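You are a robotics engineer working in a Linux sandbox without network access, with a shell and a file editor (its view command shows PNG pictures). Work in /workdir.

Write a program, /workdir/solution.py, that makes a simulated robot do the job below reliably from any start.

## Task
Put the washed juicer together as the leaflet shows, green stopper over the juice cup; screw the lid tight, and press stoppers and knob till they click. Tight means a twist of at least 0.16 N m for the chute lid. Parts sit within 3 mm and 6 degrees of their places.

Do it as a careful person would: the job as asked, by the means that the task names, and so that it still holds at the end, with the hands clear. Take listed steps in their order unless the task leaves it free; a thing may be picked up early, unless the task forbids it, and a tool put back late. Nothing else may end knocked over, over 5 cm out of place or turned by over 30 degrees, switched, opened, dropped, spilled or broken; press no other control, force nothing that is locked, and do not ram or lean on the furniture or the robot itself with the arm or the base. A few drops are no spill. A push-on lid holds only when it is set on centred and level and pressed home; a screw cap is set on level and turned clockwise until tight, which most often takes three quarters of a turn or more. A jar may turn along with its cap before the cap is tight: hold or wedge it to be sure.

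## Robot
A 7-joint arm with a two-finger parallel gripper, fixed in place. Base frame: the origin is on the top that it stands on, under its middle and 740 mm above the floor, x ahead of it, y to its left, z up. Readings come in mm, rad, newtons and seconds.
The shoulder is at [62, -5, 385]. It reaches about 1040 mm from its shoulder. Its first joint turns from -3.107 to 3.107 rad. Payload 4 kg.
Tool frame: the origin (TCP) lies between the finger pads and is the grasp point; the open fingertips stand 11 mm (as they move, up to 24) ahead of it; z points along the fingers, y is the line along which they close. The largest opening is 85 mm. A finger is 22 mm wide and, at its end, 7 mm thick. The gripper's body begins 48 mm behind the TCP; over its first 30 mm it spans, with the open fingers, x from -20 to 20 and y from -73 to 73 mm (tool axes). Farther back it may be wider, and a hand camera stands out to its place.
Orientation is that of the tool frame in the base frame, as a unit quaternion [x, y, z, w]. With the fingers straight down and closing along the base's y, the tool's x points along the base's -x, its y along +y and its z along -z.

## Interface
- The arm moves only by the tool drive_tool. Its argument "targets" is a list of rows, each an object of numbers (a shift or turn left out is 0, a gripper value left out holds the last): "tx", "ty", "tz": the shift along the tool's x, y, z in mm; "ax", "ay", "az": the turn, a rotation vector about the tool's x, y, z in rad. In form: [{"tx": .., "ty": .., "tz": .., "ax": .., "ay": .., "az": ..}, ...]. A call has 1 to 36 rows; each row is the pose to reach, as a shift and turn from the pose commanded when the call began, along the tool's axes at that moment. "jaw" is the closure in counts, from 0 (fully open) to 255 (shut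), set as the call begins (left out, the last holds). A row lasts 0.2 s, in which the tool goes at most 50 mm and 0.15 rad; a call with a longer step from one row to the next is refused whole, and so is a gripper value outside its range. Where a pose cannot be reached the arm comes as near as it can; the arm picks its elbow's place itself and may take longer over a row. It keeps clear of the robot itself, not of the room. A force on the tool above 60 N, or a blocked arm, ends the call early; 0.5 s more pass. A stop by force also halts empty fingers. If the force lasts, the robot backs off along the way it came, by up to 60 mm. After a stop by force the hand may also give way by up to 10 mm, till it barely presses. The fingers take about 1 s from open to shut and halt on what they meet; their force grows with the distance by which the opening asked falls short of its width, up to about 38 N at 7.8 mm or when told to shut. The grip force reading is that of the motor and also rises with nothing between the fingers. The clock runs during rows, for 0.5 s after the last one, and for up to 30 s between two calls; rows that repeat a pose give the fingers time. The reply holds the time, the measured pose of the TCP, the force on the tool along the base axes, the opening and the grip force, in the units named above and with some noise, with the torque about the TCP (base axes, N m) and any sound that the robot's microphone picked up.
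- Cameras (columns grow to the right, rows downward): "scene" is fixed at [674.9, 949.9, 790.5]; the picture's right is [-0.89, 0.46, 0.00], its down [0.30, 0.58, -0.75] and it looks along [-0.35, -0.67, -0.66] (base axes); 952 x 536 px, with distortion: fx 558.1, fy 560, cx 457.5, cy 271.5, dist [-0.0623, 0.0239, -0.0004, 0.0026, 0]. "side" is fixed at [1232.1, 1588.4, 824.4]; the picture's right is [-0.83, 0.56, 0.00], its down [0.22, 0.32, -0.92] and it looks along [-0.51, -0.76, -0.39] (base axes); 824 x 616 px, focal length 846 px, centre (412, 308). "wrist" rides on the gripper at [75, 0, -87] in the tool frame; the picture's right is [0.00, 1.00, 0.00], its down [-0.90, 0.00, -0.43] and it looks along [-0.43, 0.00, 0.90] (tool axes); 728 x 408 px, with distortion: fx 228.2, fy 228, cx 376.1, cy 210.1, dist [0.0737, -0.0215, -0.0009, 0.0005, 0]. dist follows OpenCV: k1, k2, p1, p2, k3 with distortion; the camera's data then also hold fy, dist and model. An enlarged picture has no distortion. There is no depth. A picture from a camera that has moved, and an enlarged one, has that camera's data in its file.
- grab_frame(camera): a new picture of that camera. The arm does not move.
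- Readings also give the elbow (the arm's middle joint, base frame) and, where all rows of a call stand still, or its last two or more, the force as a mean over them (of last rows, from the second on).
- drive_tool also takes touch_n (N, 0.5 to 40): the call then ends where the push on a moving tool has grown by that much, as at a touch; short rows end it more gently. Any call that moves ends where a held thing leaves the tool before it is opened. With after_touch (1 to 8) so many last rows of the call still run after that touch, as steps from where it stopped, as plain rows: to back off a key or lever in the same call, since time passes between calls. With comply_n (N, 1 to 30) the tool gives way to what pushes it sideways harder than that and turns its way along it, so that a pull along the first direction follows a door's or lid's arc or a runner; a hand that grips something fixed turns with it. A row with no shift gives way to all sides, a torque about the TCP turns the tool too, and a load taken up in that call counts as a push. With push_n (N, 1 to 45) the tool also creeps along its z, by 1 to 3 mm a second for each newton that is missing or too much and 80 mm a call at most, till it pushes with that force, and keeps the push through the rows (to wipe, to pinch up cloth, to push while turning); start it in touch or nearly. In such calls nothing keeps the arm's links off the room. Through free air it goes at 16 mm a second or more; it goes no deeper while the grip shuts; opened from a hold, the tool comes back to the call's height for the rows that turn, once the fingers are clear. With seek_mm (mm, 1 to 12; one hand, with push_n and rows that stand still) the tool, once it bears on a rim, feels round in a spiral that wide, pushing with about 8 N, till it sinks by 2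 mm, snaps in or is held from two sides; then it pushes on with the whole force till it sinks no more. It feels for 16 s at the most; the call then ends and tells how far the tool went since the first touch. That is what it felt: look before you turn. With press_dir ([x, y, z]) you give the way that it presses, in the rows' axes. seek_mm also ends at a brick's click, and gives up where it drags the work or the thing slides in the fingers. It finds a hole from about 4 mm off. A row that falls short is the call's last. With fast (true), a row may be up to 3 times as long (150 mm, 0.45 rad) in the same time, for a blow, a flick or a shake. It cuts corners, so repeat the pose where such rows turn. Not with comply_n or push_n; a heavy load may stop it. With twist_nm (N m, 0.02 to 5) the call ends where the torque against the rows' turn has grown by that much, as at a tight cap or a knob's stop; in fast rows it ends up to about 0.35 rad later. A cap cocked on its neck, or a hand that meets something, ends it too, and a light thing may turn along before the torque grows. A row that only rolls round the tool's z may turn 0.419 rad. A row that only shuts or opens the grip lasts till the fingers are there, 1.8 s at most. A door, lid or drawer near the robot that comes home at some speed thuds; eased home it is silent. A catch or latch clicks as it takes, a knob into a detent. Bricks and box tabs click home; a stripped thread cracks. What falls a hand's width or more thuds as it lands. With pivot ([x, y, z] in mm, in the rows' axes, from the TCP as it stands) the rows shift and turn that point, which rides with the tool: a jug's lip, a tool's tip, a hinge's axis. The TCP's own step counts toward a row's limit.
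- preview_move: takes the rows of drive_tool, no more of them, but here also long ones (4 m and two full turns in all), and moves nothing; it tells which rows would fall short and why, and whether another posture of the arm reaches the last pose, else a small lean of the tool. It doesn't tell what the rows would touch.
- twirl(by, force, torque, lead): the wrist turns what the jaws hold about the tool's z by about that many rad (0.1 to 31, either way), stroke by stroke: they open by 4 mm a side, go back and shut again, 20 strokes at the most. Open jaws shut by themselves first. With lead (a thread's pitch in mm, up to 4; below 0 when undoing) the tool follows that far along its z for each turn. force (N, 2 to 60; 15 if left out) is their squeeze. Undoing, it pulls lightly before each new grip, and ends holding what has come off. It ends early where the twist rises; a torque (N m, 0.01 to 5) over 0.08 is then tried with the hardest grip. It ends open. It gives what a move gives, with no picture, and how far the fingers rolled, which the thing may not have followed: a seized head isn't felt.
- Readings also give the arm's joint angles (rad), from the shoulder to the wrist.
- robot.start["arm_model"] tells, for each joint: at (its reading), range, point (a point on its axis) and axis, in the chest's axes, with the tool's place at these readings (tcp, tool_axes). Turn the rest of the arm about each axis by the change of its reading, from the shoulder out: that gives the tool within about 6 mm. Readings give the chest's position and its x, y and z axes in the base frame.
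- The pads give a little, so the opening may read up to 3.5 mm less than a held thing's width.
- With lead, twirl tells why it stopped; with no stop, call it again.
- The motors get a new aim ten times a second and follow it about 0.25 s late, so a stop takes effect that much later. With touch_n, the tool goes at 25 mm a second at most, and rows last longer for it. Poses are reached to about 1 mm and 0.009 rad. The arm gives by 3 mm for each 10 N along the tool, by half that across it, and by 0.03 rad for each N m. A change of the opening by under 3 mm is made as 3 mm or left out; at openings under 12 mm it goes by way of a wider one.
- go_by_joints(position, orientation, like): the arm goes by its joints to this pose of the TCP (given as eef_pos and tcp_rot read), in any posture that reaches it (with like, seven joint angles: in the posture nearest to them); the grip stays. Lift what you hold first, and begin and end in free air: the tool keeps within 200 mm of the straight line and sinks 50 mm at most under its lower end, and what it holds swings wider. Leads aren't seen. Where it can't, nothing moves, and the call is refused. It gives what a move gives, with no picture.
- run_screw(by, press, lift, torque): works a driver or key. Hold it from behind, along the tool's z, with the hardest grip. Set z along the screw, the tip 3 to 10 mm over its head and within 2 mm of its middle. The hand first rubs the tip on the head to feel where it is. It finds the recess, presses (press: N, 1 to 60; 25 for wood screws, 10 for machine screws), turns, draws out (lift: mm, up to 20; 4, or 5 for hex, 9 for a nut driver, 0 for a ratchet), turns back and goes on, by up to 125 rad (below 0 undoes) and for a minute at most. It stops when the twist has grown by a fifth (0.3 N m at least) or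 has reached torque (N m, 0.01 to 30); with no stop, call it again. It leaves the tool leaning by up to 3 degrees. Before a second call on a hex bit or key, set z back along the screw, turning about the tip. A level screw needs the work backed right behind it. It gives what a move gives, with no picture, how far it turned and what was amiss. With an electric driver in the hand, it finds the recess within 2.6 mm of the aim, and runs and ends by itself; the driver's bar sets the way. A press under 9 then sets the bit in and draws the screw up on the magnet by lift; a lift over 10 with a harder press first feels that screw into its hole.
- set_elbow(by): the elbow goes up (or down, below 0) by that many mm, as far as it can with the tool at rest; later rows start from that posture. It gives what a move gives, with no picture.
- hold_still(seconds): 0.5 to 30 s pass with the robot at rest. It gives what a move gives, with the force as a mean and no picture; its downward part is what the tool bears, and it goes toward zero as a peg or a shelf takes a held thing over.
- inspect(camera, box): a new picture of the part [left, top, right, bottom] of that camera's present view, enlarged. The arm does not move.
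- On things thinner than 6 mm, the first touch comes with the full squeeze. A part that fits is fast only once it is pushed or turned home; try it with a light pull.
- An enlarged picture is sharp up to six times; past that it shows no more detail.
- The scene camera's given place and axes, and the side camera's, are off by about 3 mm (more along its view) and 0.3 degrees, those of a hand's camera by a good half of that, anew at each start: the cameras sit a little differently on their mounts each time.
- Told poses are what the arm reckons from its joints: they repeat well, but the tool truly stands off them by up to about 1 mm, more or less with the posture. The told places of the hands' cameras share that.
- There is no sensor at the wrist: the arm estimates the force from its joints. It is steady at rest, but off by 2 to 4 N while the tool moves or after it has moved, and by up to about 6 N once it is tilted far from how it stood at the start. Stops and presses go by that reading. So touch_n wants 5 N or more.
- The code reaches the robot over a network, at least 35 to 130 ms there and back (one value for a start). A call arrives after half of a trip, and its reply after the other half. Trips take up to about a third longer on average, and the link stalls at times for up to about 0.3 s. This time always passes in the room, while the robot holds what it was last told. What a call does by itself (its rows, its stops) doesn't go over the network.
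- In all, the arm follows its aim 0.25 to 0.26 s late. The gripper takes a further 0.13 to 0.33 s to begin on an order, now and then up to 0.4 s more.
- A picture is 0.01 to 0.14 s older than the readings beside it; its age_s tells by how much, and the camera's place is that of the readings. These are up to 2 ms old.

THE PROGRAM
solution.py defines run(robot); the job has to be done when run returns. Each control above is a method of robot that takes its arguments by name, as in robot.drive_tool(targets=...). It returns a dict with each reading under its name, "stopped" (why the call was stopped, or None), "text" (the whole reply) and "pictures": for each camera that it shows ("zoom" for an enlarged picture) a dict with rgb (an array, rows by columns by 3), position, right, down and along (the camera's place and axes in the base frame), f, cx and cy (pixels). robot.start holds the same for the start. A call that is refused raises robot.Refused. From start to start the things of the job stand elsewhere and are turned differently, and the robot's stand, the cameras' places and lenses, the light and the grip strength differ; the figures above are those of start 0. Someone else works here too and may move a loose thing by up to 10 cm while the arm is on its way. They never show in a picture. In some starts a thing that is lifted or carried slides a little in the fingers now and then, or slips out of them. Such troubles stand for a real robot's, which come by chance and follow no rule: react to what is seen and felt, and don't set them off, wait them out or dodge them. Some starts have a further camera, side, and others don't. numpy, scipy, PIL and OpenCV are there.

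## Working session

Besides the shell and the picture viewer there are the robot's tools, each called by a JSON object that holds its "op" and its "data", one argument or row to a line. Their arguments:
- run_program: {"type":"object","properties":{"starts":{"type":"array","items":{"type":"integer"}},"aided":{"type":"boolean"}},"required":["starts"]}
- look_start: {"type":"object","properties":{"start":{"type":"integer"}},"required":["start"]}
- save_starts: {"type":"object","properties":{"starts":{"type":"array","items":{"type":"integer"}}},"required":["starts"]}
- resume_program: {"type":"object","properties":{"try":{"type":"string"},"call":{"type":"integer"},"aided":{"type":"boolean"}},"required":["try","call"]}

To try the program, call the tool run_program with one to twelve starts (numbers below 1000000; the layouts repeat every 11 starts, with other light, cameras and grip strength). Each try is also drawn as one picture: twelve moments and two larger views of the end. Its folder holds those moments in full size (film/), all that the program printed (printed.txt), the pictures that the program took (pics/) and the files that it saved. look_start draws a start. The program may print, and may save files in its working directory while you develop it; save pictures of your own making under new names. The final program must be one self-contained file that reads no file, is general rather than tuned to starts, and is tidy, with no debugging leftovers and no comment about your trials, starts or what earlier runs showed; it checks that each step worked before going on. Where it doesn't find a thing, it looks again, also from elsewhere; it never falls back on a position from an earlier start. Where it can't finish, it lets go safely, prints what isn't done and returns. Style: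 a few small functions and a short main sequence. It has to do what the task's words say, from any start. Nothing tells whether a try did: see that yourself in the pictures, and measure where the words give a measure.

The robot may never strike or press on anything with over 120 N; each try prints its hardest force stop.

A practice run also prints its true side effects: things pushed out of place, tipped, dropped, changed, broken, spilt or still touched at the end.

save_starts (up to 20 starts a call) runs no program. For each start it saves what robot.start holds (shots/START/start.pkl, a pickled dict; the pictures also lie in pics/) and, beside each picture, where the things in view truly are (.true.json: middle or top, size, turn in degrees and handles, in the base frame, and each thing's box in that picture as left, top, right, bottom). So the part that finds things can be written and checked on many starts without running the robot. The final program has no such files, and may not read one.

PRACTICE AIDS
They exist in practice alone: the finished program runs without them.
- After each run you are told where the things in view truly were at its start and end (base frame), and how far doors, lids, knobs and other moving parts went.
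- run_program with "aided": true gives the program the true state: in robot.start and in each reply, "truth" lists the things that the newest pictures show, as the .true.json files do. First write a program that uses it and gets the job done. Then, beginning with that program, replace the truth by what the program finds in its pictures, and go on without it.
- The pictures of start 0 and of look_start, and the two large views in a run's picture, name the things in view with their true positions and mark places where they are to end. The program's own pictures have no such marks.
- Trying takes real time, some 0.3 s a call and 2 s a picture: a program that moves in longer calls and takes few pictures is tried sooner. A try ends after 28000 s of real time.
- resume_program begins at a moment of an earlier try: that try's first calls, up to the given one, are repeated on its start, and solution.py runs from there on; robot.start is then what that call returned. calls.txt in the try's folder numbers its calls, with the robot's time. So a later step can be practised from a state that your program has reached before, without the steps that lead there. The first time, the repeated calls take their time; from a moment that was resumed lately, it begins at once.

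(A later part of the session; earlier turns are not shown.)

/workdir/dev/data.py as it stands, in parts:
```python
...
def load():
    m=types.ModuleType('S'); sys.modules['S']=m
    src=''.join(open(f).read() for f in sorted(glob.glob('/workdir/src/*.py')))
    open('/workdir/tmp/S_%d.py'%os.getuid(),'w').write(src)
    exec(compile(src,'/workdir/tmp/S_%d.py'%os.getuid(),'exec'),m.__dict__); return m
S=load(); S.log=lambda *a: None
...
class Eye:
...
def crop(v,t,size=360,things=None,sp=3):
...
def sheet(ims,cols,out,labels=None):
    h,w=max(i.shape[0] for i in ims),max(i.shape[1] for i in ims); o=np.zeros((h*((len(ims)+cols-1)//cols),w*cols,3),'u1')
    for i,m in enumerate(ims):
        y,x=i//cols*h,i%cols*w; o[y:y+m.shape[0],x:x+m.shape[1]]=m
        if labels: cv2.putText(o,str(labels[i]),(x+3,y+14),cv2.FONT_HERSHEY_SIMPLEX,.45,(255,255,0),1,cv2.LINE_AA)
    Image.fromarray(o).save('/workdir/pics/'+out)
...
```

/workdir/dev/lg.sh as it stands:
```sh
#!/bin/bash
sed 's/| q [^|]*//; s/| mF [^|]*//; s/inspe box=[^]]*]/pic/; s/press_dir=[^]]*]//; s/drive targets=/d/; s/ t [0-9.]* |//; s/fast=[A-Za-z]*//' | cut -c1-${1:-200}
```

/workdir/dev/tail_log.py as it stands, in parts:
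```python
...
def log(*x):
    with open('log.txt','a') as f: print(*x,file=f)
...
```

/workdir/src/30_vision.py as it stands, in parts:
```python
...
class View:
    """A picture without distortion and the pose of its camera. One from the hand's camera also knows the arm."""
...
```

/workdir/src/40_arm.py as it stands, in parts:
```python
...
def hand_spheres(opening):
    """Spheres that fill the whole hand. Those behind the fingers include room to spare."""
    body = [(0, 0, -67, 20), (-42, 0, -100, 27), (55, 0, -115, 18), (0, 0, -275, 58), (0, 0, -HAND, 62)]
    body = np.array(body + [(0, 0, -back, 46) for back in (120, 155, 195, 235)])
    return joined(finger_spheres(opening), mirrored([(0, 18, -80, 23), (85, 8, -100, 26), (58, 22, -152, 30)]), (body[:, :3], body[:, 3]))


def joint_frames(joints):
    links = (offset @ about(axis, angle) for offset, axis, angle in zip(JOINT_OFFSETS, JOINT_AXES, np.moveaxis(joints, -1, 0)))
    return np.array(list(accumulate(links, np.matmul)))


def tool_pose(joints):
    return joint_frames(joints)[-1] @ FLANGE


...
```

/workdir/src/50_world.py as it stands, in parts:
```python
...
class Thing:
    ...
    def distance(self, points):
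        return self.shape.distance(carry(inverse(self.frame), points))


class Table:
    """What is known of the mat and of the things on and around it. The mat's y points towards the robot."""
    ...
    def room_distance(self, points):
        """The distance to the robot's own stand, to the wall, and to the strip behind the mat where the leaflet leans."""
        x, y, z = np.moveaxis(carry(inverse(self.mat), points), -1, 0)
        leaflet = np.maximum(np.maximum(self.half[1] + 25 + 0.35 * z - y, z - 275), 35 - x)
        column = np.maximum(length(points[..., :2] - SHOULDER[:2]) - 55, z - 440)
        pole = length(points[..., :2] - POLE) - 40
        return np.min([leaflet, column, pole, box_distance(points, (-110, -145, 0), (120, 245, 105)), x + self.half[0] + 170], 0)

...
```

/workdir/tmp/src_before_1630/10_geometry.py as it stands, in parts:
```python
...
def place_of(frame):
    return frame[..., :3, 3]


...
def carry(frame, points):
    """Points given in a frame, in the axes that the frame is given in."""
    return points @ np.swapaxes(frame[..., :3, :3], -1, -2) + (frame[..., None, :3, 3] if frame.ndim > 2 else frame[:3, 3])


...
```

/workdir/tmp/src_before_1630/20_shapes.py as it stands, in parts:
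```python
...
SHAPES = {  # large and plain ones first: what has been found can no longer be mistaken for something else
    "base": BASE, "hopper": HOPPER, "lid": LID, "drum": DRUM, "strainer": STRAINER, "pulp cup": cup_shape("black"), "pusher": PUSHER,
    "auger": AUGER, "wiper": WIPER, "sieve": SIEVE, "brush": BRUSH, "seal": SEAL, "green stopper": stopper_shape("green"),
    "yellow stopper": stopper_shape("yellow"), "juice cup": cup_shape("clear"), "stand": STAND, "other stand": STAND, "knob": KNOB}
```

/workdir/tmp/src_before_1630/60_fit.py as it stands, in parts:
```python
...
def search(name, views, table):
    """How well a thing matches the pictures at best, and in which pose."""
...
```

{"op": "run_program", "data": {
  "starts": [13,45,47,48,51,53],
  "aided": true
}}

```text
start 13: the program ran to its end; ended at 1212 s after 834 calls; force stops 0; side effects: none; picture: runs/022_start13/film.png
truly, at the start (base frame, mm): clear juice cup middle [518.0, 507.0, 55.0], turned -142.0 degrees; black pulp cup middle [430.0, -280.0, 55.0], turned -74.0 degrees; green froth sieve middle [366.0, 617.0, 21.0], turned -113.0 degrees; juicer drum middle [198.0, -188.0, 40.0], turned 100.0 degrees; orange shaft seal middle [482.0, 231.0, 22.0], turned -128.0 degrees; grey wiper frame middle [365.0, -142.0, 45.0], turned -178.0 degrees; mesh strainer middle [519.0, -82.0, 52.0], turned 36.0 degrees; brown auger middle [463.0, 351.0, 48.0], turned 5.0 degrees; red hopper middle [189.0, 514.0, 32.0], turned 84.0 degrees; black pusher middle [401.0, 499.0, 59.0], turned 92.0 degrees; mesh brush middle [442.0, 542.0, 61.0], turned 90.0 degrees; green juice stopper middle [335.0, -227.0, 21.0], turned 37.0 degrees; yellow pulp stopper middle [452.0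, 184.0, 21.0], turned -177.0 degrees; chute lid middle [237.0, 377.0, 68.0], turned 90.0 degrees; speed knob middle [513.0, 43.0, 22.0], turned -56.0 degrees; leaflet middle [-41.0, 462.0, 133.0], turned 87.0 degrees
truly, at the end (base frame, mm): clear juice cup middle [302.0, 247.0, 63.0], turned -127.0 degrees; black pulp cup middle [302.0, 47.0, 63.0], turned -88.0 degrees; green froth sieve middle [302.0, 247.0, 100.0], turned 8.0 degrees; juicer drum middle [302.0, 147.0, 155.0], turned 89.0 degrees; orange shaft seal middle [302.0, 147.0, 137.0], turned -145.0 degrees; grey wiper frame middle [303.0, 146.0, 164.0], turned 91.0 degrees; mesh strainer middle [303.0, 147.0, 171.0], turned 80.0 degrees; brown auger middle [302.0, 147.0, 183.0], turned 35.0 degrees; red hopper middle [303.0, 147.0, 275.0], turned 68.0 degrees; black pusher middle [303.0, 147.0, 271.0], turned 179.0 degrees; mesh brush middle [247.0, 25.0, 69.0], turned 105.0 degrees; green juice stopper middle [303.0, 228.0, 163.0], turned 116.0 degrees; yellow pulp stopper middle [301.0, 66.0, 163.0], turned -57.0 degrees; chute lid middle [302.0, 147.0, 226.0], turned 180.0 degrees; speed knob middle [247.0, 269.0, 32.0], turned 47.0 degrees; juicer motor base middle [302.0, 147.0, 88.0], turned 90.0 degrees
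drum: it slipped out of the fingers
yellow stopper: it does not go in
green stopper: it slid in the fingers
pusher: it slipped out of the fingers
done

start 45: the program ran to its end; ended at 1259 s after 849 calls; force stops 0; side effects: none; picture: runs/022_start45/film.png
truly, at the start (base frame, mm): clear juice cup middle [553.0, -313.0, 55.0], turned -44.0 degrees; black pulp cup middle [-226.0, -491.0, 29.0], turned -81.0 degrees; green froth sieve middle [758.0, -403.0, 23.0], turned -84.0 degrees; juicer drum middle [69.0, -238.0, 40.0], turned -82.0 degrees; orange shaft seal middle [339.0, -363.0, 22.0], turned 92.0 degrees; grey wiper frame middle [-96.0, -335.0, 45.0], turned 164.0 degrees; mesh strainer middle [4.0, -472.0, 52.0], turned -89.0 degrees; brown auger middle [448.0, -429.0, 48.0], turned 30.0 degrees; red hopper middle [710.0, -157.0, 32.0], turned -86.0 degrees; black pusher middle [538.0, -435.0, 59.0], turned -176.0 degrees; mesh brush middle [692.0, -392.0, 61.0], turned 0.0 degrees; green juice stopper middle [284.0, -452.0, 21.0], turned 152.0 degrees; yellow pulp stopper middle [165.0, -450.0, 21.0], turned 19.0 degrees; chute lid middle [536.0, -135.0, 68.0], turned -113.0 degrees; speed knob middle [89.0, -386.0, 22.0], turned -46.0 degrees; juicer motor base middle [297.0, -252.0, 88.0], turned 0.0 degrees
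truly, at the end (base frame, mm): clear juice cup middle [398.0, -253.0, 63.0], turned -95.0 degrees; black pulp cup middle [198.0, -252.0, 63.0], turned 153.0 degrees; green froth sieve middle [398.0, -253.0, 100.0], turned 143.0 degrees; juicer drum middle [298.0, -253.0, 155.0], turned 0.0 degrees; orange shaft seal middle [298.0, -252.0, 137.0], turned 24.0 degrees; grey wiper frame middle [299.0, -253.0, 164.0], turned 166.0 degrees; mesh strainer middle [299.0, -253.0, 171.0], turned -165.0 degrees; brown auger middle [297.0, -252.0, 183.0], turned 54.0 degrees; red hopper middle [298.0, -253.0, 275.0], turned -87.0 degrees; black pusher middle [298.0, -254.0, 271.0], turned 99.0 degrees; mesh brush middle [175.0, -198.0, 69.0], turned -165.0 degrees; green juice stopper middle [379.0, -252.0, 163.0], turned 42.0 degrees; yellow pulp stopper middle [217.0, -253.0, 163.0], turned -123.0 degrees; chute lid middle [298.0, -253.0, 226.0], turned -143.0 degrees; speed knob middle [419.0, -197.0, 32.0], turned 164.0 degrees; juicer motor base middle [297.0, -252.0, 88.0], turned 0.0 degrees
brush: it slid in the fingers
yellow stopper: it does not go in
yellow stopper: it does not go in
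yellow stopper: it does not go in
done

start 47: the program ran to its end; ended at 1029 s after 756 calls; force stops 0; side effects: none; picture: runs/022_start47/film.png
truly, at the start (base frame, mm): clear juice cup middle [481.0, 438.0, 55.0], turned 176.0 degrees; black pulp cup middle [528.0, -193.0, 55.0], turned -46.0 degrees; green froth sieve middle [512.0, 715.0, 21.0], turned -102.0 degrees; juicer drum middle [292.0, -53.0, 40.0], turned 90.0 degrees; orange shaft seal middle [480.0, 250.0, 22.0], turned -15.0 degrees; grey wiper frame middle [427.0, -53.0, 45.0], turned 90.0 degrees; mesh strainer middle [542.0, -32.0, 52.0], turned -2.0 degrees; brown auger middle [504.0, 565.0, 48.0], turned -76.0 degrees; red hopper middle [287.0, 622.0, 32.0], turned 90.0 degrees; black pusher middle [396.0, 633.0, 59.0], turned 4.0 degrees; mesh brush middle [492.0, 642.0, 61.0], turned 90.0 degrees; green juice stopper middle [590.0, 54.0, 13.0], turned 4.0 degrees; yellow pulp stopper middle [482.0, 371.0, 21.0], turned -165.0 degrees; chute lid middle [257.0, 497.0, 68.0], turned 7.0 degrees; speed knob middle [448.0, 43.0, 22.0], turned 173.0 degrees; juicer motor base middle [352.0, 247.0, 88.0], turned 90.0 degrees
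truly, at the end (base frame, mm): clear juice cup middle [352.0, 347.0, 63.0], turned -169.0 degrees; black pulp cup middle [352.0, 147.0, 63.0], turned 150.0 degrees; green froth sieve middle [352.0, 346.0, 100.0], turned 123.0 degrees; juicer drum middle [352.0, 246.0, 155.0], turned 88.0 degrees; orange shaft seal middle [352.0, 246.0, 137.0], turned 109.0 degrees; grey wiper frame middle [352.0, 246.0, 164.0], turned 178.0 degrees; mesh strainer middle [352.0, 246.0, 171.0], turned 41.0 degrees; brown auger middle [509.0, 560.0, 48.0], turned -76.0 degrees; red hopper middle [287.0, 622.0, 32.0], turned 90.0 degrees; black pusher middle [396.0, 633.0, 59.0], turned 4.0 degrees; mesh brush middle [297.0, 125.0, 69.0], turned 165.0 degrees; green juice stopper middle [355.0, 327.0, 163.0], turned 106.0 degrees; yellow pulp stopper middle [349.0, 165.0, 163.0], turned -20.0 degrees; chute lid middle [257.0, 497.0, 68.0], turned 7.0 degrees; speed knob middle [297.0, 369.0, 32.0], turned -97.0 degrees
pulp cup: it slipped out of the fingers
auger: the fingers closed to 25.2 mm
auger: the fingers closed to 26.0 mm
auger: the fingers closed to 26.0 mm
auger: the fingers closed to 25.6 mm
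auger: the fingers closed to 25.2 mm
auger: the fingers closed to 25.6 mm
auger: the fingers closed to 25.6 mm
auger: the fingers closed to 25.6 mm
auger: the fingers closed to 25.2 mm
STOPPED the auger does not go into its place ['auger', 'lid', 'hopper', 'pusher']

start 48: the program ran to its end; ended at 697 s after 425 calls; force stops 0; side effects: none; picture: runs/022_start48/film.png
truly, at the start (base frame, mm): clear juice cup middle [575.0, 73.0, 55.0], turned 66.0 degrees; black pulp cup middle [219.0, -510.0, 55.0], turned -56.0 degrees; green froth sieve middle [727.0, 224.0, 25.0], turned 56.0 degrees; juicer drum middle [57.0, -272.0, 40.0], turned -133.0 degrees; orange shaft seal middle [656.0, -118.0, 11.0], turned 45.0 degrees; grey wiper frame middle [100.0, -417.0, 45.0], turned -130.0 degrees; mesh strainer middle [225.0, -358.0, 52.0], turned 62.0 degrees; brown auger middle [598.0, -47.0, 48.0], turned 148.0 degrees; red hopper middle [602.0, 240.0, 32.0], turned 132.0 degrees; black pusher middle [655.0, 8.0, 59.0], turned -154.0 degrees; mesh brush middle [731.0, 106.0, 61.0], turned 45.0 degrees; green juice stopper middle [312.0, -377.0, 21.0], turned 175.0 degrees; yellow pulp stopper middle [354.0, -253.0, 21.0], turned -110.0 degrees; chute lid middle [477.0, 158.0, 68.0], turned 133.0 degrees; speed knob middle [503.0, -225.0, 22.0], turned 11.0 degrees; juicer motor base middle [353.0, -74.0, 88.0], turned 45.0 degrees
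truly, at the end (base frame, mm): clear juice cup middle [444.0, 70.0, 59.0], turned 92.0 degrees; black pulp cup middle [282.0, -145.0, 63.0], turned -71.0 degrees; green froth sieve middle [423.0, -2.0, 35.0], turned -16.0 degrees; juicer drum middle [57.0, -272.0, 40.0], turned -133.0 degrees; orange shaft seal middle [656.0, -118.0, 11.0], turned 45.0 degrees; grey wiper frame middle [101.0, -417.0, 45.0], turned -130.0 degrees; mesh strainer middle [225.0, -358.0, 52.0], turned 62.0 degrees; brown auger middle [598.0, -47.0, 48.0], turned 148.0 degrees; red hopper middle [602.0, 240.0, 32.0], turned 132.0 degrees; black pusher middle [656.0, 8.0, 59.0], turned -154.0 degrees; mesh brush middle [227.0, -122.0, 69.0], turned 63.0 degrees; green juice stopper middle [311.0, -375.0, 21.0], turned 125.0 degrees; yellow pulp stopper middle [352.0, -253.0, 21.0], turned -172.0 degrees; chute lid middle [477.0, 159.0, 68.0], turned 133.0 degrees; speed knob middle [400.0, 51.0, 32.0], turned 101.0 degrees; juicer motor base middle [353.0, -74.0, 88.0], turned 45.0 degrees
sieve: it does not go in
sieve: it does not go in
sieve: I can't get the fingers round it
sieve: I can't get the fingers round it
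sieve: the fingers met something
sieve: I can't get the fingers round it
sieve: the fingers met something
STOPPED the sieve does not go into its place ['sieve', 'drum', 'yellow stopper', 'green stopper', 'seal', 'wiper', 'strainer', 'auger', 'lid', 'hopper', 'pusher']

start 51: the program ran to its end; ended at 1070 s after 721 calls; force stops 0; side effects: none; picture: runs/022_start51/film.png
truly, at the start (base frame, mm): clear juice cup middle [651.0, 78.0, 55.0], turned 113.0 degrees; black pulp cup middle [294.0, -513.0, 55.0], turned 112.0 degrees; green froth sieve middle [742.0, 154.0, 27.0], turned 177.0 degrees; juicer drum middle [180.0, -202.0, 40.0], turned 44.0 degrees; orange shaft seal middle [657.0, -190.0, 11.0], turned 46.0 degrees; grey wiper frame middle [302.0, -265.0, 45.0], turned -50.0 degrees; mesh strainer middle [327.0, -405.0, 52.0], turned -47.0 degrees; brown auger middle [688.0, -46.0, 48.0], turned -127.0 degrees; red hopper middle [626.0, 261.0, 32.0], turned 83.0 degrees; black pusher middle [776.0, 11.0, 59.0], turned 179.0 degrees; mesh brush middle [802.0, 106.0, 61.0], turned 45.0 degrees; green juice stopper middle [183.0, -423.0, 21.0], turned 131.0 degrees; yellow pulp stopper middle [467.0, -200.0, 21.0], turned 132.0 degrees; chute lid middle [540.0, 134.0, 68.0], turned 45.0 degrees; speed knob middle [539.0, -302.0, 15.0], turned 87.0 degrees; juicer motor base middle [424.0, -74.0, 88.0], turned 45.0 degrees
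truly, at the end (base frame, mm): clear juice cup middle [495.0, -3.0, 63.0], turned 113.0 degrees; black pulp cup middle [354.0, -145.0, 63.0], turned -53.0 degrees; green froth sieve middle [496.0, -3.0, 100.0], turned 162.0 degrees; juicer drum middle [423.0, -75.0, 155.0], turned 47.0 degrees; orange shaft seal middle [423.0, -75.0, 137.0], turned -130.0 degrees; grey wiper frame middle [423.0, -75.0, 164.0], turned -3.0 degrees; mesh strainer middle [423.0, -75.0, 171.0], turned -15.0 degrees; brown auger middle [424.0, -74.0, 183.0], turned -98.0 degrees; red hopper middle [423.0, -76.0, 275.0], turned 68.0 degrees; black pusher middle [424.0, -76.0, 271.0], turned 164.0 degrees; mesh brush middle [298.0, -122.0, 69.0], turned 139.0 degrees; green juice stopper middle [478.0, -16.0, 163.0], turned 71.0 degrees; yellow pulp stopper middle [368.0, -134.0, 163.0], turned -77.0 degrees; chute lid middle [423.0, -75.0, 226.0], turned 17.0 degrees; speed knob middle [471.0, 51.0, 32.0], turned 47.0 degrees; juicer motor base middle [424.0, -74.0, 88.0], turned 45.0 degrees
brush: it slid in the fingers
done

start 53: the program ran to its end; ended at 1261 s after 843 calls; force stops 0; side effects: none; picture: runs/022_start53/film.png
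truly, at the start (base frame, mm): clear juice cup middle [569.0, 305.0, 55.0], turned 179.0 degrees; black pulp cup middle [408.0, -236.0, 55.0], turned -51.0 degrees; green froth sieve middle [400.0, 598.0, 27.0], turned 146.0 degrees; juicer drum middle [268.0, -138.0, 40.0], turned -90.0 degrees; orange shaft seal middle [561.0, 116.0, 22.0], turned 82.0 degrees; grey wiper frame middle [552.0, 18.0, 45.0], turned 134.0 degrees; mesh strainer middle [569.0, -275.0, 47.0], turned 26.0 degrees; brown auger middle [575.0, 635.0, 48.0], turned 159.0 degrees; red hopper middle [254.0, 580.0, 32.0], turned 58.0 degrees; black pusher middle [548.0, 476.0, 59.0], turned -35.0 degrees; mesh brush middle [492.0, 592.0, 61.0], turned 90.0 degrees; green juice stopper middle [533.0, -184.0, 21.0], turned -161.0 degrees; yellow pulp stopper middle [569.0, 365.0, 21.0], turned -110.0 degrees; chute lid middle [287.0, 427.0, 68.0], turned 90.0 degrees; speed knob middle [393.0, 491.0, 22.0], turned 134.0 degrees; juicer motor base middle [352.0, 197.0, 88.0], turned 90.0 degrees
truly, at the end (base frame, mm): clear juice cup middle [352.0, 296.0, 63.0], turned -31.0 degrees; black pulp cup middle [353.0, 96.0, 63.0], turned 159.0 degrees; green froth sieve middle [353.0, 296.0, 100.0], turned -109.0 degrees; juicer drum middle [353.0, 198.0, 155.0], turned 90.0 degrees; orange shaft seal middle [353.0, 197.0, 137.0], turned -173.0 degrees; grey wiper frame middle [354.0, 198.0, 164.0], turned -135.0 degrees; mesh strainer middle [353.0, 198.0, 171.0], turned 149.0 degrees; brown auger middle [352.0, 197.0, 183.0], turned -25.0 degrees; red hopper middle [352.0, 198.0, 275.0], turned 179.0 degrees; black pusher middle [352.0, 198.0, 271.0], turned -50.0 degrees; mesh brush middle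 [298.0, 75.0, 69.0], turned -74.0 degrees; green juice stopper middle [354.0, 279.0, 163.0], turned 115.0 degrees; yellow pulp stopper middle [352.0, 117.0, 163.0], turned -47.0 degrees; chute lid middle [353.0, 198.0, 226.0], turned -180.0 degrees; speed knob middle [297.0, 319.0, 32.0], turned -15.0 degrees; juicer motor base middle [352.0, 197.0, 88.0], turned 90.0 degrees
drum: the drum had moved
auger: the fingers closed to 25.2 mm
auger: the fingers closed to 23.8 mm
auger: the fingers closed to 24.5 mm
auger: the fingers closed to 23.8 mm
auger: the fingers closed to 24.1 mm
auger: the fingers closed to 22.7 mm
done
```

```bash
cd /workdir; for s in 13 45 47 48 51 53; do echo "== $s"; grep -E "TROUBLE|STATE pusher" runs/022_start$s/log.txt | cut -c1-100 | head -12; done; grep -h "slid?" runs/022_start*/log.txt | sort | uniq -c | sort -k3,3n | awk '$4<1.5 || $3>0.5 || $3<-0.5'
```

```text
== 13
TROUBLE drum: it slipped out of the fingers
TROUBLE yellow stopper: it does not go in
TROUBLE green stopper: it slid in the fingers
TROUBLE pusher: it slipped out of the fingers
STATE pusher call 833 cpu 288
== 45
TROUBLE brush: it slid in the fingers
TROUBLE yellow stopper: it does not go in
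TROUBLE yellow stopper: it does not go in
TROUBLE yellow stopper: it does not go in
STATE pusher call 848 cpu 285
== 47
TROUBLE pulp cup: it slipped out of the fingers
TROUBLE auger: the fingers closed to 25.2 mm
TROUBLE auger: the fingers closed to 26.0 mm
TROUBLE auger: the fingers closed to 26.0 mm
TROUBLE auger: the fingers closed to 25.6 mm
TROUBLE auger: the fingers closed to 25.2 mm
TROUBLE auger: the fingers closed to 25.6 mm
TROUBLE auger: the fingers closed to 25.6 mm
TROUBLE auger: the fingers closed to 25.6 mm
TROUBLE auger: the fingers closed to 25.2 mm
== 48
TROUBLE sieve: it does not go in
TROUBLE sieve: it does not go in
TROUBLE sieve: I can't get the fingers round it
TROUBLE sieve: I can't get the fingers round it
TROUBLE sieve: the fingers met something
TROUBLE sieve: I can't get the fingers round it
TROUBLE sieve: the fingers met something
== 51
TROUBLE brush: it slid in the fingers
STATE pusher call 720 cpu 268
== 53
TROUBLE drum: the drum had moved
TROUBLE auger: the fingers closed to 25.2 mm
TROUBLE auger: the fingers closed to 23.8 mm
TROUBLE auger: the fingers closed to 24.5 mm
TROUBLE auger: the fingers closed to 23.8 mm
TROUBLE auger: the fingers closed to 24.1 mm
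TROUBLE auger: the fingers closed to 22.7 mm
STATE pusher call 842 cpu 282
      1 slid? -2.3 0.72
      1 slid? -2.2 0.66
      1 slid? -1.0 0.94
      1 slid? -0.7 1.23
      1 slid? -0.7 1.84
      1 slid? -0.6 2.02
      1 slid? -0.4 1.07
      1 slid? 0.1 1.46
      1 slid? 0.6 2.72
      1 slid? 1.8 0.53
```

View /workdir/runs/022_start48/film.png

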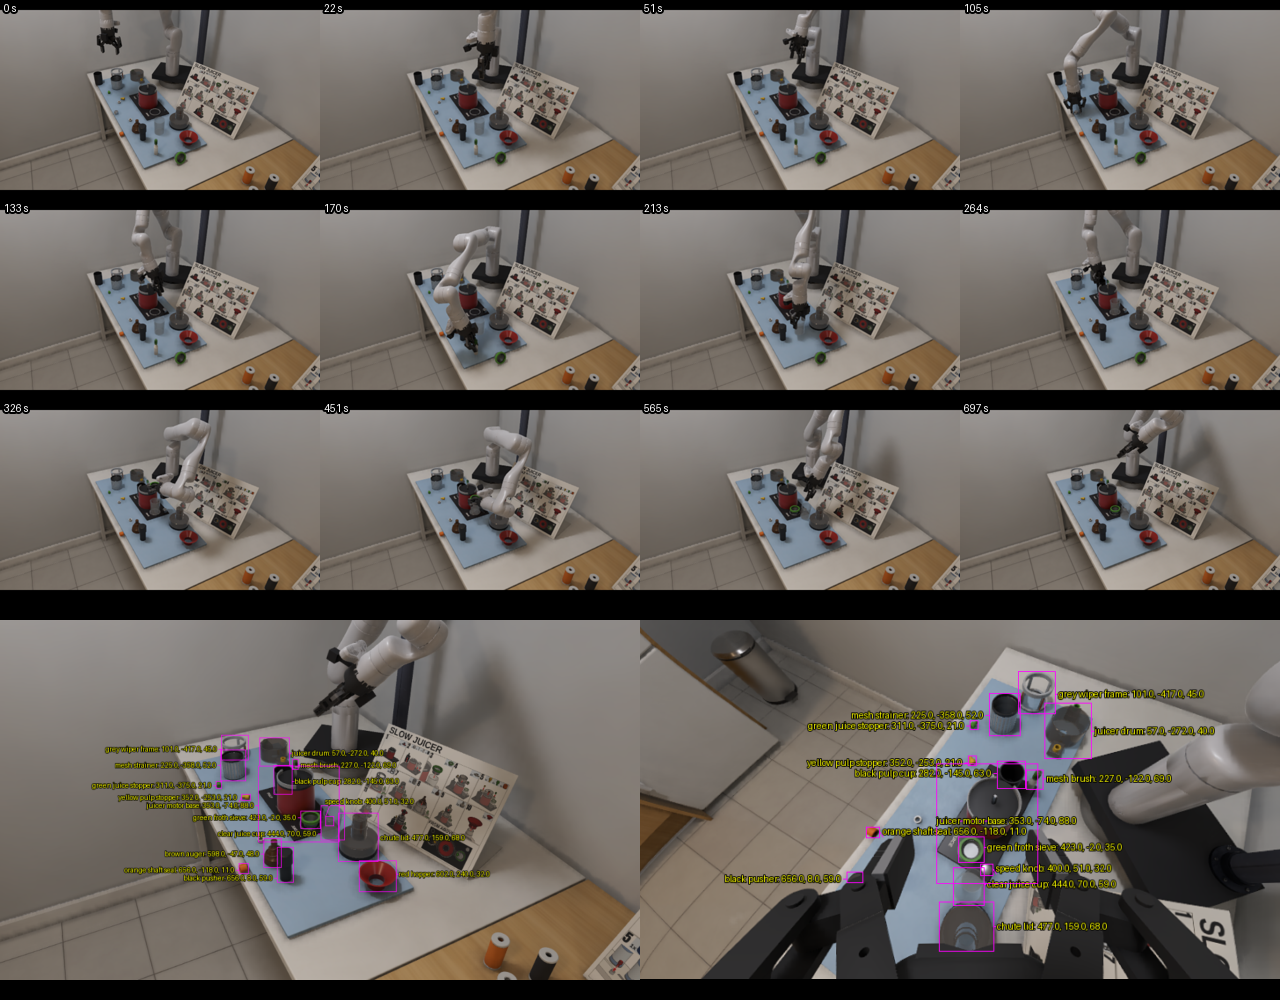

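```bash
cd /workdir; ls -la --time-style=full-iso runs/022_start*/film.png | cut -c30-; awk '/===== sieve/{f=1} f' runs/022_start48/log.txt | grep -v previ | head -62 | dev/lg.sh 210
```

```text
713 1970-01-01 00:00:00.000000000 +0000 runs/022_start13/film.png
925 1970-01-01 00:00:00.000000000 +0000 runs/022_start45/film.png
217 1970-01-01 00:00:00.000000000 +0000 runs/022_start47/film.png
298 1970-01-01 00:00:00.000000000 +0000 runs/022_start48/film.png
010 1970-01-01 00:00:00.000000000 +0000 runs/022_start51/film.png
798 1970-01-01 00:00:00.000000000 +0000 runs/022_start53/film.png
===== sieve
#192 d9  p [701.5, 192.3, 175.1] | F [-0.4, -1.5, 0.4] | T [-0.16, 0.04, -0.28] | w 69.5 | gf 0.0 | 
#193 pic  TRUE [727.0, 224.0, 25.0] tilt 66 yaw 56.0
#195 d2  p [701.3, 192.2, 175.1] | F [-0.4, -1.7, 0.3] | T [-0.14, 0.03, -0.29] | w 69.5 | gf 0.0 | 
#196 go_by p [685.4, 190.8, 163.7] | F [1.2, -2.2, 0.5] | T [0.19, 0.36, 0.06] | w 69.5 | gf 0.0 | 
#197 go_by p [672.4, 193.1, 164.2] | F [1.5, -0.6, -0.2] | T [-0.11, 0.19, -0.1] | w 69.5 | gf 0.1 | 
#198 go_by p [657.5, 202.7, 172.9] | F [1.9, -2.2, 0.8] | T [0.01, 0.2, 0.01] | w 69.5 | gf 0.0 | 
#199 d2  p [658.2, 202.8, 161.8] | F [1.2, -1.9, 0.6] | T [0.08, 0.24, 0.13] | w 69.5 | gf 0.1 | 
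#200 pic  TRUE [727.0, 224.0, 25.0] tilt 66 yaw 56.0
#202 d5  p [705.6, 210.9, 179.4] | F [0.1, -0.3, 0.8] | T [-0.02, 0.18, -0.12] | w 69.5 | gf 0.0 | 
#203 pic  TRUE [727.0, 224.0, 25.0] tilt 66 yaw 56.0
study sieve [0.76] [728.07 223.13  24.99] [0.58 0.71 0.4 ]
plan sieve [(12.2, True)]
#205 d3  jaw=34 p [732.1, 228.1, 91.8] | F [0.2, -1.3, 0.3] | T [-0.02, 0.04, -0.17] | w 73.4 | gf 0.1 | 
#206 pic  TRUE [727.0, 224.0, 25.0] tilt 66 yaw 56.0
doubtful [] []
#207 pic  TRUE [727.0, 224.0, 25.0] tilt 66 yaw 56.0
before sieve 0.64 0.67 [-1.  0.  0.] [728.07 223.13  24.99] [0.58 0.71 0.4 ]
#208 d2 touch_n=10 p [730.7, 226.3, 90.9] | F [0.6, -0.9, -0.2] | T [0.06, 0.13, -0.18] | w 73.4 | gf 0.1 | 
#209 d2 touch_n=10 p [731.2, 227.8, 91.1] | F [-0.4, -1.7, 0.3] | T [0.09, -0.1, -0.13] | w 73.4 | gf 0.1 | 
#210 d4 touch_n=9 p [732.4, 228.1, 31.3] | F [0.7, -1.5, 0.9] | T [0.12, 0.19, -0.06] | w 73.4 | gf 0.0 | 
#211 d2 touch_n=10 p [731.8, 227.9, 31.1] | F [0.5, -1.7, 0.9] | T [0.15, 0.14, -0.14] | w 73.4 | gf 0.2 | 
#212 d1 jaw=99 p [731.8, 227.9, 31.3] | F [0.4, -1.7, 0.9] | T [0.14, 0.15, -0.15] | w 58.7 | gf 40.4 | 
#213 pic  TRUE [727.0, 224.0, 25.0] tilt 67 yaw 57.0 true-believed in tool [ 0.05 -1.29  0.48] tilt 66.5
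held sieve correction [-0.25 -0.01  0.02]
#214 d3  p [731.7, 227.9, 81.1] | F [-0.2, -0.9, -0.6] | T [0.1, 0.16, -0.19] | w 58.7 | gf 40.7 | 
#216 d6  p [732.0, 227.2, 213.8] | F [-0.1, -0.9, 0.7] | T [-0.06, 0.01, -0.2] | w 58.7 | gf 40.9 | 
#217 go_by p [652.9, 173.2, 163.8] | F [-0.7, 0.5, -0.1] | T [0.05, 0.09, 0.08] | w 58.3 | gf 39.7 | 
#218 go_by p [573.0, 108.8, 148.1] | F [0.1, 0.1, 0.0] | T [0.28, 0.36, -0.17] | w 58.3 | gf 39.8 | 
#219 go_by p [497.3, 47.2, 165.0] | F [0.2, 1.4, -0.6] | T [-0.18, 0.43, -0.14] | w 58.3 | gf 40.3 | 
#220 go_by p [425.3, -1.6, 207.5] | F [0.4, 3.3, -0.2] | T [-0.05, 0.46, -0.07] | w 58.3 | gf 39.8 | 
#221 d3  p [425.7, -2.5, 136.6] | F [-1.1, 1.5, 0.0] | T [-0.07, 0.37, 0.21] | w 58.3 | gf 40.1 | 
#222 pic  TRUE [424.0, -4.0, 129.0] tilt 2 yaw -135.0 true-believed in tool [ 0.32  0.16 -0.71] tilt 0.2
aim juice cup [0. 0. 0.]
#223 pic  TRUE [424.0, -4.0, 129.0] tilt 2 yaw -135.0 true-believed in tool [ 0.32  0.16 -0.71] tilt 0.2
kept load_05
slid? -0.2 3.15
#224 d2 touch_n=10 p [425.4, -2.1, 120.7] | F [-0.4, 0.3, 2.2] | T [0.32, 0.47, 0.06] | w 58.3 | gf 40.1 | stopped in row 2 TOUCH | 
#225 d6 touch_n=7 p [425.5, -2.2, 120.7] | F [-0.7, -0.2, 2.4] | T [0.32, 0.44, -0.04] | w 58.3 | gf 40.0 | stopped in row 3 TOUCH | 
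down off [ 0.02 -0.23 13.04]
#226 d6 touch_n=10 p [425.5, -2.2, 120.7] | F [-1.0, 0.0, 2.3] | T [0.22, 0.45, -0.05] | w 58.3 | gf 39.9 | stopped in row 4 TOUCH | 
sank off [ 0.02 -0.23 13.04]
#227 d6 touch_n=10 p [425.5, -2.3, 120.6] | F [-1.5, 0.2, 2.0] | T [0.17, 0.44, 0.01] | w 58.3 | gf 40.3 | stopped in row 4 TOUCH | 
sank off [ 0.02 -0.33 12.94]
#228 d4 push_n=8 seek_mm=4  p [423.0, -6.1, 119.6] | F [-0.9, 2.7, 7.4] | T [0.34, 0.35, -0.01] | w 58.3 | gf 40.4 | the tool went since the first touch [-2.5, -3.8, -0.9] | 
sought off [-2.48 -4.13 11.94]
#229 d5 touch_n=10 p [422.8, -6.2, 119.0] | F [-1.7, 3.2, 0.1] | T [0.04, 0.24, 0.23] | w 58.3 | gf 40.2 | stopped in row 4 TOUCH | 
sank off [-2.68 -4.23 11.34]
#230 d3  p [422.2, -6.3, 169.1] | F [-0.3, 0.5, -1.9] | T [0.0, 0.47, -0.25] | w 58.3 | gf 40.0 | 
#232 d3  p [422.8, -6.2, 208.7] | F [-1.1, 0.7, -1.6] | T [0.05, 0.42, -0.18] | w 58.3 | gf 39.8 | 
#233 go_by p [495.1, 42.1, 165.3] | F [-1.4, 0.0, 0.4] | T [0.13, -0.02, -0.09] | w 58.3 | gf 40.1 | 
#234 go_by p [572.7, 103.5, 147.7] | F [-1.6, 0.5, -0.1] | T [-0.14, 0.09, -0.01] | w 58.3 | gf 40.3 | 
#235 go_by p [653.1, 169.5, 162.9] | F [-0.8, -0.4, -0.6] | T [-0.05, -0.02, -0.05] | w 58.3 | gf 39.5 | 
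#236 go_by p [732.0, 228.0, 212.6] | F [-1.5, -1.2, -0.2] | T [-0.02, -0.21, -0.04] | w 58.3 | gf 39.9 | 
#237 d7  p [732.3, 228.2, 60.1] | F [-0.5, 0.8, 1.2] | T [-0.13, 0.09, 0.07] | w 58.3 | gf 39.2 | 
#238 d2 touch_n=10 p [731.7, 228.3, 37.8] | F [2.0, 0.1, 0.5] | T [-0.21, 0.23, 0.02] | w 58.3 | gf 39.4 | 
#239 d4 touch_n=7 p [732.4, 227.9, 30.5] | F [-0.8, -0.7, 5.4] | T [-0.11, 0.17, 0.03] | w 58.3 | gf 40.1 | 
down off [ 0.34 -0.16 -0.34]
TROUBLE sieve: it does not go in
#240 d1 touch_n=7 p [733.2, 228.2, 29.9] | F [-2.1, -0.6, 8.8] | T [-0.2, 0.14, -0.01] | w 58.3 | gf 39.8 | 
#241 d1 jaw=46 p [733.3, 228.1, 30.0] | F [0.6, 0.5, 0.8] | T [-0.18, 0.09, -0.03] | w 70.6 | gf 0.1 | 
#242 d4 p [730.9, 227.1, 83.9] | F [0.8, -1.4, -1.0] | T [0.08, 0.29, -0.11] | w 70.6 | gf 0.1 | 
```

```bash
cd /workdir; grep -E "^#(221|224|228) " runs/022_start48/log.txt | cut -c1-260; ls runs/022_start48/film | head -20 | tr '\n' ' '; awk '/===== sieve/{f=1} f' runs/022_start48/log.txt | grep -v previ | tail -n +63 | grep -E "^[a-zT]|touch_n=7|seek" | head -30 | dev/lg.sh 200; cd dev; cat > r3.py <<'E'
from data import *
def state(run,part):
    st=pickle.load(open(f'/workdir/runs/{run}/state_{part}.pkl','rb'))
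    table=S.Table(st['mat'],st['half']); table.things={k:S.Thing(S.SHAPES[k],f) for k,f in st['frames'].items()}; table.fitted=st['fitted']
    eye=Eye(); eye.camera_error=st['error']; eye.gains=st['gains']
    return table,eye
def joints(run,n):
    for l in open(f'/workdir/runs/{run}/log.txt'):
        if l.startswith(f'#{n} '): return np.array(re.search(r'\| q \[(.*?)\]',l)[1].split(','),float)
if __name__=='__main__':
    table,eye=state('022_start48','pulp cup'); q=joints('022_start48',224); T=S.tool_pose(q); print(T)
    C,R=S.hand_spheres(58.3); P=S.carry(T,C)
    for k,t in table.things.items():
        if k!='sieve':
            d=t.distance(P)-R; i=d.argmin()
            if d[i]<25: print(k,d[i].round(1),C[i],R[i],P[i])
    d=table.room_distance(P)-R; i=d.argmin(); print('room',d[i],C[i],P[i])
    print(S.place_of(S.joint_frames(q)[3:5]))
E
python3 r3.py
```

```text
#221 drive targets=3 fast=False t 327.4 | p [425.7, -2.5, 136.6] | F [-1.1, 1.5, 0.0] | T [-0.07, 0.37, 0.21] | w 58.3 | gf 40.1 | q [0.543, 1.326, 0.44, 1.178, 0.133, 1.724, -2.595] | 
#224 drive targets=2 touch_n=10 t 329.6 | p [425.4, -2.1, 120.7] | F [-0.4, 0.3, 2.2] | T [0.32, 0.47, 0.06] | w 58.3 | gf 40.1 | q [0.531, 1.361, 0.419, 1.152, 0.134, 1.724, -2.616] | stopped in row 2 TOUCH | 
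#228 drive targets=4 push_n=8 seek_mm=4 press_dir=[-0.93  0.    0.38] t 350.9 | p [423.0, -6.1, 119.6] | F [-0.9, 2.7, 7.4] | mF [-2.5, 1.38, 7.42] | T [0.34, 0.35, -0.01] | w 58.3 | gf 40.4 | q [0.524, 1.37, 0.438, 1.148, 0.115, 1.731, -2.581] | the tool went
00_0s.png 01_22s.png 02_51s.png 03_105s.png 04_133s.png 05_170s.png 06_213s.png 07_264s.png 08_326s.png 09_451s.png 10_565s.png 11_697s.png study sieve [0.75] [731.34 226.02  25.37] [0.58 0.7  0.41]
plan sieve [(12.2, True)]
doubtful [] []
before sieve 0.67 0.67 [0. 0. 0.] [731.34 226.02  25.37] [0.58 0.7  0.41]
held sieve correction [-0.27  0.12  0.01]
aim juice cup [0. 0. 0.]
kept load_06
slid? 0.6 2.72
#279 d6 touch_n=7 p [426.5, -1.6, 120.6] | F [-1.2, 1.8, 2.1] | T [0.16, 0.36, 0.01] | w 58.3 | gf 40.3 | stopped in row 3 TOUCH | 
down off [ 0.93  0.46 13.25]
sank off [ 0.83  0.66 12.85]
sank off [ 0.53  0.66 12.45]
#282 d4 push_n=8 seek_mm=4  p [426.9, -0.7, 119.7] | F [-2.7, -1.6, 8.1] | T [0.11, 0.59, -0.25] | w 58.3 | gf 40.1 | the tool went since the first touch [0.2, 1.0, -0.4] | 
sought off [ 1.33  1.36 12.35]
sank off [ 1.33  1.06 12.05]
#294 d4 touch_n=7 p [736.0, 230.7, 30.1] | F [-2.2, -2.0, 5.7] | T [0.0, 0.14, 0.01] | w 58.3 | gf 40.1 | 
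down off [ 0.94 -0.04 -1.05]
TROUBLE sieve: it does not go in
#295 d1 touch_n=7 p [736.4, 230.9, 30.0] | F [-2.6, -2.1, 8.9] | T [-0.05, 0.16, 0.01] | w 58.3 | gf 40.2 | 
study sieve [0.78] [740.26 223.21  25.2 ] [0.67 0.62 0.4 ]
plan sieve [(12.2, True)]
doubtful [] []
before sieve 0.61 0.62 [-1.  0.  0.] [740.26 223.21  25.2 ] [0.67 0.62 0.4 ]
held sieve correction [-0.33  0.49  0.02]
aim juice cup [0. 0. 0.]
kept load_07
slid? -0.1 3.45
#328 d4 touch_n=7 p [426.8, -1.7, 105.9] | F [-1.1, 0.3, 1.4] | T [0.24, 0.28, -0.14] | w 59.0 | gf 41.2 | stopped in row 4 TOUCH | 
down off [ 1.13  0.07 -0.54]
study sieve [0.34] [424.88  -8.45  27.  ] [0. 0. 1.]
[[ -0.27  -0.7   -0.66 424.92]
 [ -0.26   0.71  -0.65  -2.38]
 [  0.93  -0.    -0.38 125.54]
 [  0.     0.     0.     1.  ]]
hopper 18.0 [   0.     0.  -309.6] 62.0 [629.18 198.7  242.58]
juice cup 3.7 [-10.    30.15  18.4 ] 1.0 [394.39   9.81 109.19]
room 135.38546588830124 [  0.    52.49 -54.96] [424.42  70.79 146.09]
[[414.98 208.47 472.66]
 [629.18 198.7  242.58]]
```

```bash
cd /workdir; awk '/===== auger/{f=1} f' runs/022_start47/log.txt | grep -v previ | head -22 | dev/lg.sh 190; echo; awk '/===== auger/{f=1} f' runs/022_start53/log.txt | grep -E "plan|jaw=22[0-9]|before" | head -24 | dev/lg.sh 150; cd dev; cat > r4.py <<'E'
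from r3 import *
def picname(run,n):
    # n-th call of the log -> picture file
    k=0
    for l in open(f'/workdir/runs/{run}/log.txt'):
        if re.match(r'#\d+ (inspe|grab_)',l):
            k+=1
            if l.startswith(f'#{n} '): return sorted(glob.glob(f'/workdir/runs/{run}/pics/*_zoom.png'))[k-1]
def view(run,n,eye):
    v=S.View(pic(picname(run,n)),eye); return v
if __name__=='__main__':
    run=sys.argv[1]; ims=[cv2.resize(pic(picname(run,int(n)))['rgb'],None,fx=.75,fy=.75,interpolation=cv2.INTER_AREA) for n in sys.argv[2:]]
    sheet(ims,2,'a.png',sys.argv[2:])
E
```

```text
===== auger
#591 d8  p [534.6, 516.0, 203.4] | F [0.2, 1.0, -0.7] | T [-0.08, 0.11, -0.13] | w 85.3 | gf 0.1 | 
#592 pic  TRUE [504.0, 565.0, 48.0] tilt 0 yaw -76.0
#594 d10  p [421.6, 560.3, 194.4] | F [0.7, -0.6, 0.1] | T [0.14, -0.13, 0.14] | w 85.3 | gf 0.1 | 
#595 pic  TRUE [504.0, 565.0, 48.0] tilt 0 yaw -76.0
study auger [0.61] [504.58 564.49  48.  ] [0. 0. 1.]
plan auger [(3.5, True)]
#597 d7  jaw=160 p [494.0, 552.6, 142.1] | F [0.5, -0.2, -0.4] | T [0.07, 0.12, -0.05] | w 31.5 | gf 0.0 | 
#598 pic  TRUE [504.0, 565.0, 48.0] tilt 0 yaw -76.0
doubtful [] []
#599 pic  TRUE [504.0, 565.0, 48.0] tilt 0 yaw -76.0
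before auger 0.53 0.57 [0. 1. 0.] [504.58 564.49  48.  ] [0. 0. 1.]
#600 d2 touch_n=10 p [493.3, 554.1, 143.3] | F [0.1, -0.5, -0.4] | T [0.17, 0.03, -0.01] | w 31.5 | gf 0.1 | 
#601 d2 touch_n=10 p [493.6, 553.6, 142.4] | F [0.4, 0.2, 0.0] | T [-0.05, 0.14, -0.14] | w 31.5 | gf 0.1 | 
#602 d4 touch_n=9 p [501.5, 562.1, 84.4] | F [0.2, -0.2, -0.2] | T [0.06, 0.08, 0.04] | w 31.5 | gf 0.1 | 
#603 d2 touch_n=10 p [502.3, 561.6, 83.0] | F [0.5, 0.6, 0.1] | T [-0.04, 0.09, 0.0] | w 31.5 | gf 0.0 | 
#604 d2 touch_n=10 p [501.4, 562.1, 84.3] | F [1.7, 1.0, 0.0] | T [-0.06, 0.3, 0.09] | w 31.5 | gf 0.1 | 
#605 d1 jaw=224 p [501.4, 562.1, 84.5] | F [0.7, 0.6, 0.2] | T [0.01, 0.26, 0.07] | w 25.2 | gf 40.3 | 
TROUBLE auger: the fingers closed to 25.2 mm
#606 d1 jaw=172 p [501.7, 561.9, 84.4] | F [1.0, 0.2, 0.1] | T [-0.03, 0.2, 0.06] | w 27.9 | gf 0.0 | 
#607 d4 p [493.1, 553.5, 143.8] | F [-0.5, 0.8, -0.6] | T [0.14, -0.17, -0.15] | w 27.9 | gf 0.1 | 
#609 d7  p [423.0, 559.2, 193.8] | F [1.3, -0.3, -0.2] | T [0.15, 0.15, 0.14] | w 27.9 | gf 0.0 | 

plan auger [(4.2, True)]
before auger 0.59 0.59 [0. 0. 0.] [574.07 635.17  48.  ] [0. 0. 1.]
#583 d1 jaw=224 p [569.9, 630.5, 83.6] | F [-2.2, 0.3, 1.7] | T [-0.06, -0.18, -0.18] | w 25.2 | gf 40.8 | 
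plan auger [(4.1, True)]
before auger 0.59 0.62 [-1. -1.  0.] [574.13 635.14  47.02] [-0.    0.01  1.  ]
#606 d1 jaw=224 p [566.1, 632.9, 84.4] | F [-0.5, 0.7, 2.6] | T [-0.24, -0.14, -0.15] | w 23.8 | gf 40.9 | 
plan auger [(4.1, True)]
before auger 0.6 0.63 [-1. -1.  0.] [574.16 635.36  47.02] [-0.    0.01  1.  ]
#624 d1 jaw=224 p [567.1, 632.8, 83.5] | F [-1.0, 0.6, 0.7] | T [0.01, -0.03, -0.17] | w 24.5 | gf 40.7 | 
plan auger [(4.1, True)]
before auger 0.59 0.61 [ 0. -1.  0.] [573.99 635.34  47.02] [-0.    0.01  1.  ]
#642 d1 jaw=224 p [566.1, 633.0, 84.0] | F [-0.5, 1.0, 1.5] | T [-0.15, 0.1, -0.21] | w 23.8 | gf 40.9 | 
plan auger [(4.1, True)]
before auger 0.6 0.64 [ 0. -1.  0.] [574.   635.76  47.02] [-0.    0.01  1.  ]
#658 d1 jaw=224 p [566.6, 633.3, 83.9] | F [-1.2, 1.2, 0.5] | T [-0.2, -0.1, -0.07] | w 24.1 | gf 40.6 | 
plan auger [(4.1, True)]
before auger 0.61 0.64 [ 0. -1.  0.] [574.1  636.    47.02] [-0.    0.01  1.  ]
#676 d1 jaw=224 p [566.1, 634.3, 84.8] | F [0.0, 0.7, 1.9] | T [0.04, -0.13, -0.07] | w 22.7 | gf 40.4 | 
plan auger [(4.1, True)]
before auger 0.56 0.64 [-1. -1.  0.] [573.79 636.94  47.02] [-0.    0.01  1.  ]
#691 d1 jaw=224 p [565.4, 634.1, 87.3] | F [-2.5, -1.2, 4.2] | T [-0.03, -0.22, -0.15] | w 18.0 | gf 41.0 | 
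plan lid [(2.2, True)]
before lid 0.61 0.61 [0. 0. 0.] [286.2  427.03  68.  ] [0. 0. 1.]
before lid 0.58 0.58 [0. 0. 0.] [352.77 197.26 230.  ] [0. 0. 1.]
```

```bash
cd /workdir/dev; python3 - <<'E'
from r4 import *
table,eye=state('022_start47','strainer'); t=table.things['auger']; ims=[]
for n in (592,595,599):
    v=view('022_start47',n,eye); ims.append(crop(v,t,400,[])); 
for n in (592,595,599):
    v=view('022_start47',n,eye); ims.append(crop(v,t,400)); 
sheet(ims,3,'a.png')
E
cd ..; for r in 021_start33 021_start43 022_start13 022_start45 022_start51; do awk '/===== auger/{f=1} f' runs/$r/log.txt | grep -E "before|jaw=224" | head -2 | dev/lg.sh 150; done
```

```text
before auger 0.53 0.56 [-1.  0.  0.] [522.8  289.99  48.  ] [0. 0. 1.]
#590 d1 jaw=224 p [522.8, 290.6, 88.8] | F [-0.2, 1.1, 0.0] | T [-0.26, 0.01, -0.2] | w 17.9 | gf 28.7 | stops so far 1 | 
before auger 0.56 0.56 [0. 0. 0.] [602.16  -5.8   46.76] [-0.  0.  1.]
#694 d1 jaw=224 p [601.7, -5.8, 88.8] | F [-0.3, -0.9, 3.0] | T [0.11, 0.15, -0.07] | w 18.1 | gf 39.7 | stops so far 2, the hardest at 60 N | 
before auger 0.59 0.59 [0. 0. 0.] [463.57 350.13  48.  ] [0. 0. 1.]
#630 d1 jaw=224 p [463.7, 350.4, 88.2] | F [2.4, 1.5, 2.9] | T [0.04, 0.0, 0.07] | w 17.6 | gf 28.9 | 
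before auger 0.57 0.57 [0. 0. 0.] [ 448.76 -429.41   48.52] [-0.  0.  1.]
#683 d1 jaw=224 p [448.9, -430.0, 89.1] | F [1.0, -0.5, 1.8] | T [0.02, 0.26, -0.08] | w 17.8 | gf 21.3 | 
before auger 0.55 0.53 [-1.  0.  0.] [689.1  -45.85  48.  ] [0. 0. 1.]
#587 d1 jaw=224 p [689.3, -45.5, 89.0] | F [0.9, -0.5, 5.6] | T [0.08, 0.1, -0.21] | w 17.6 | gf 23.1 | 
```

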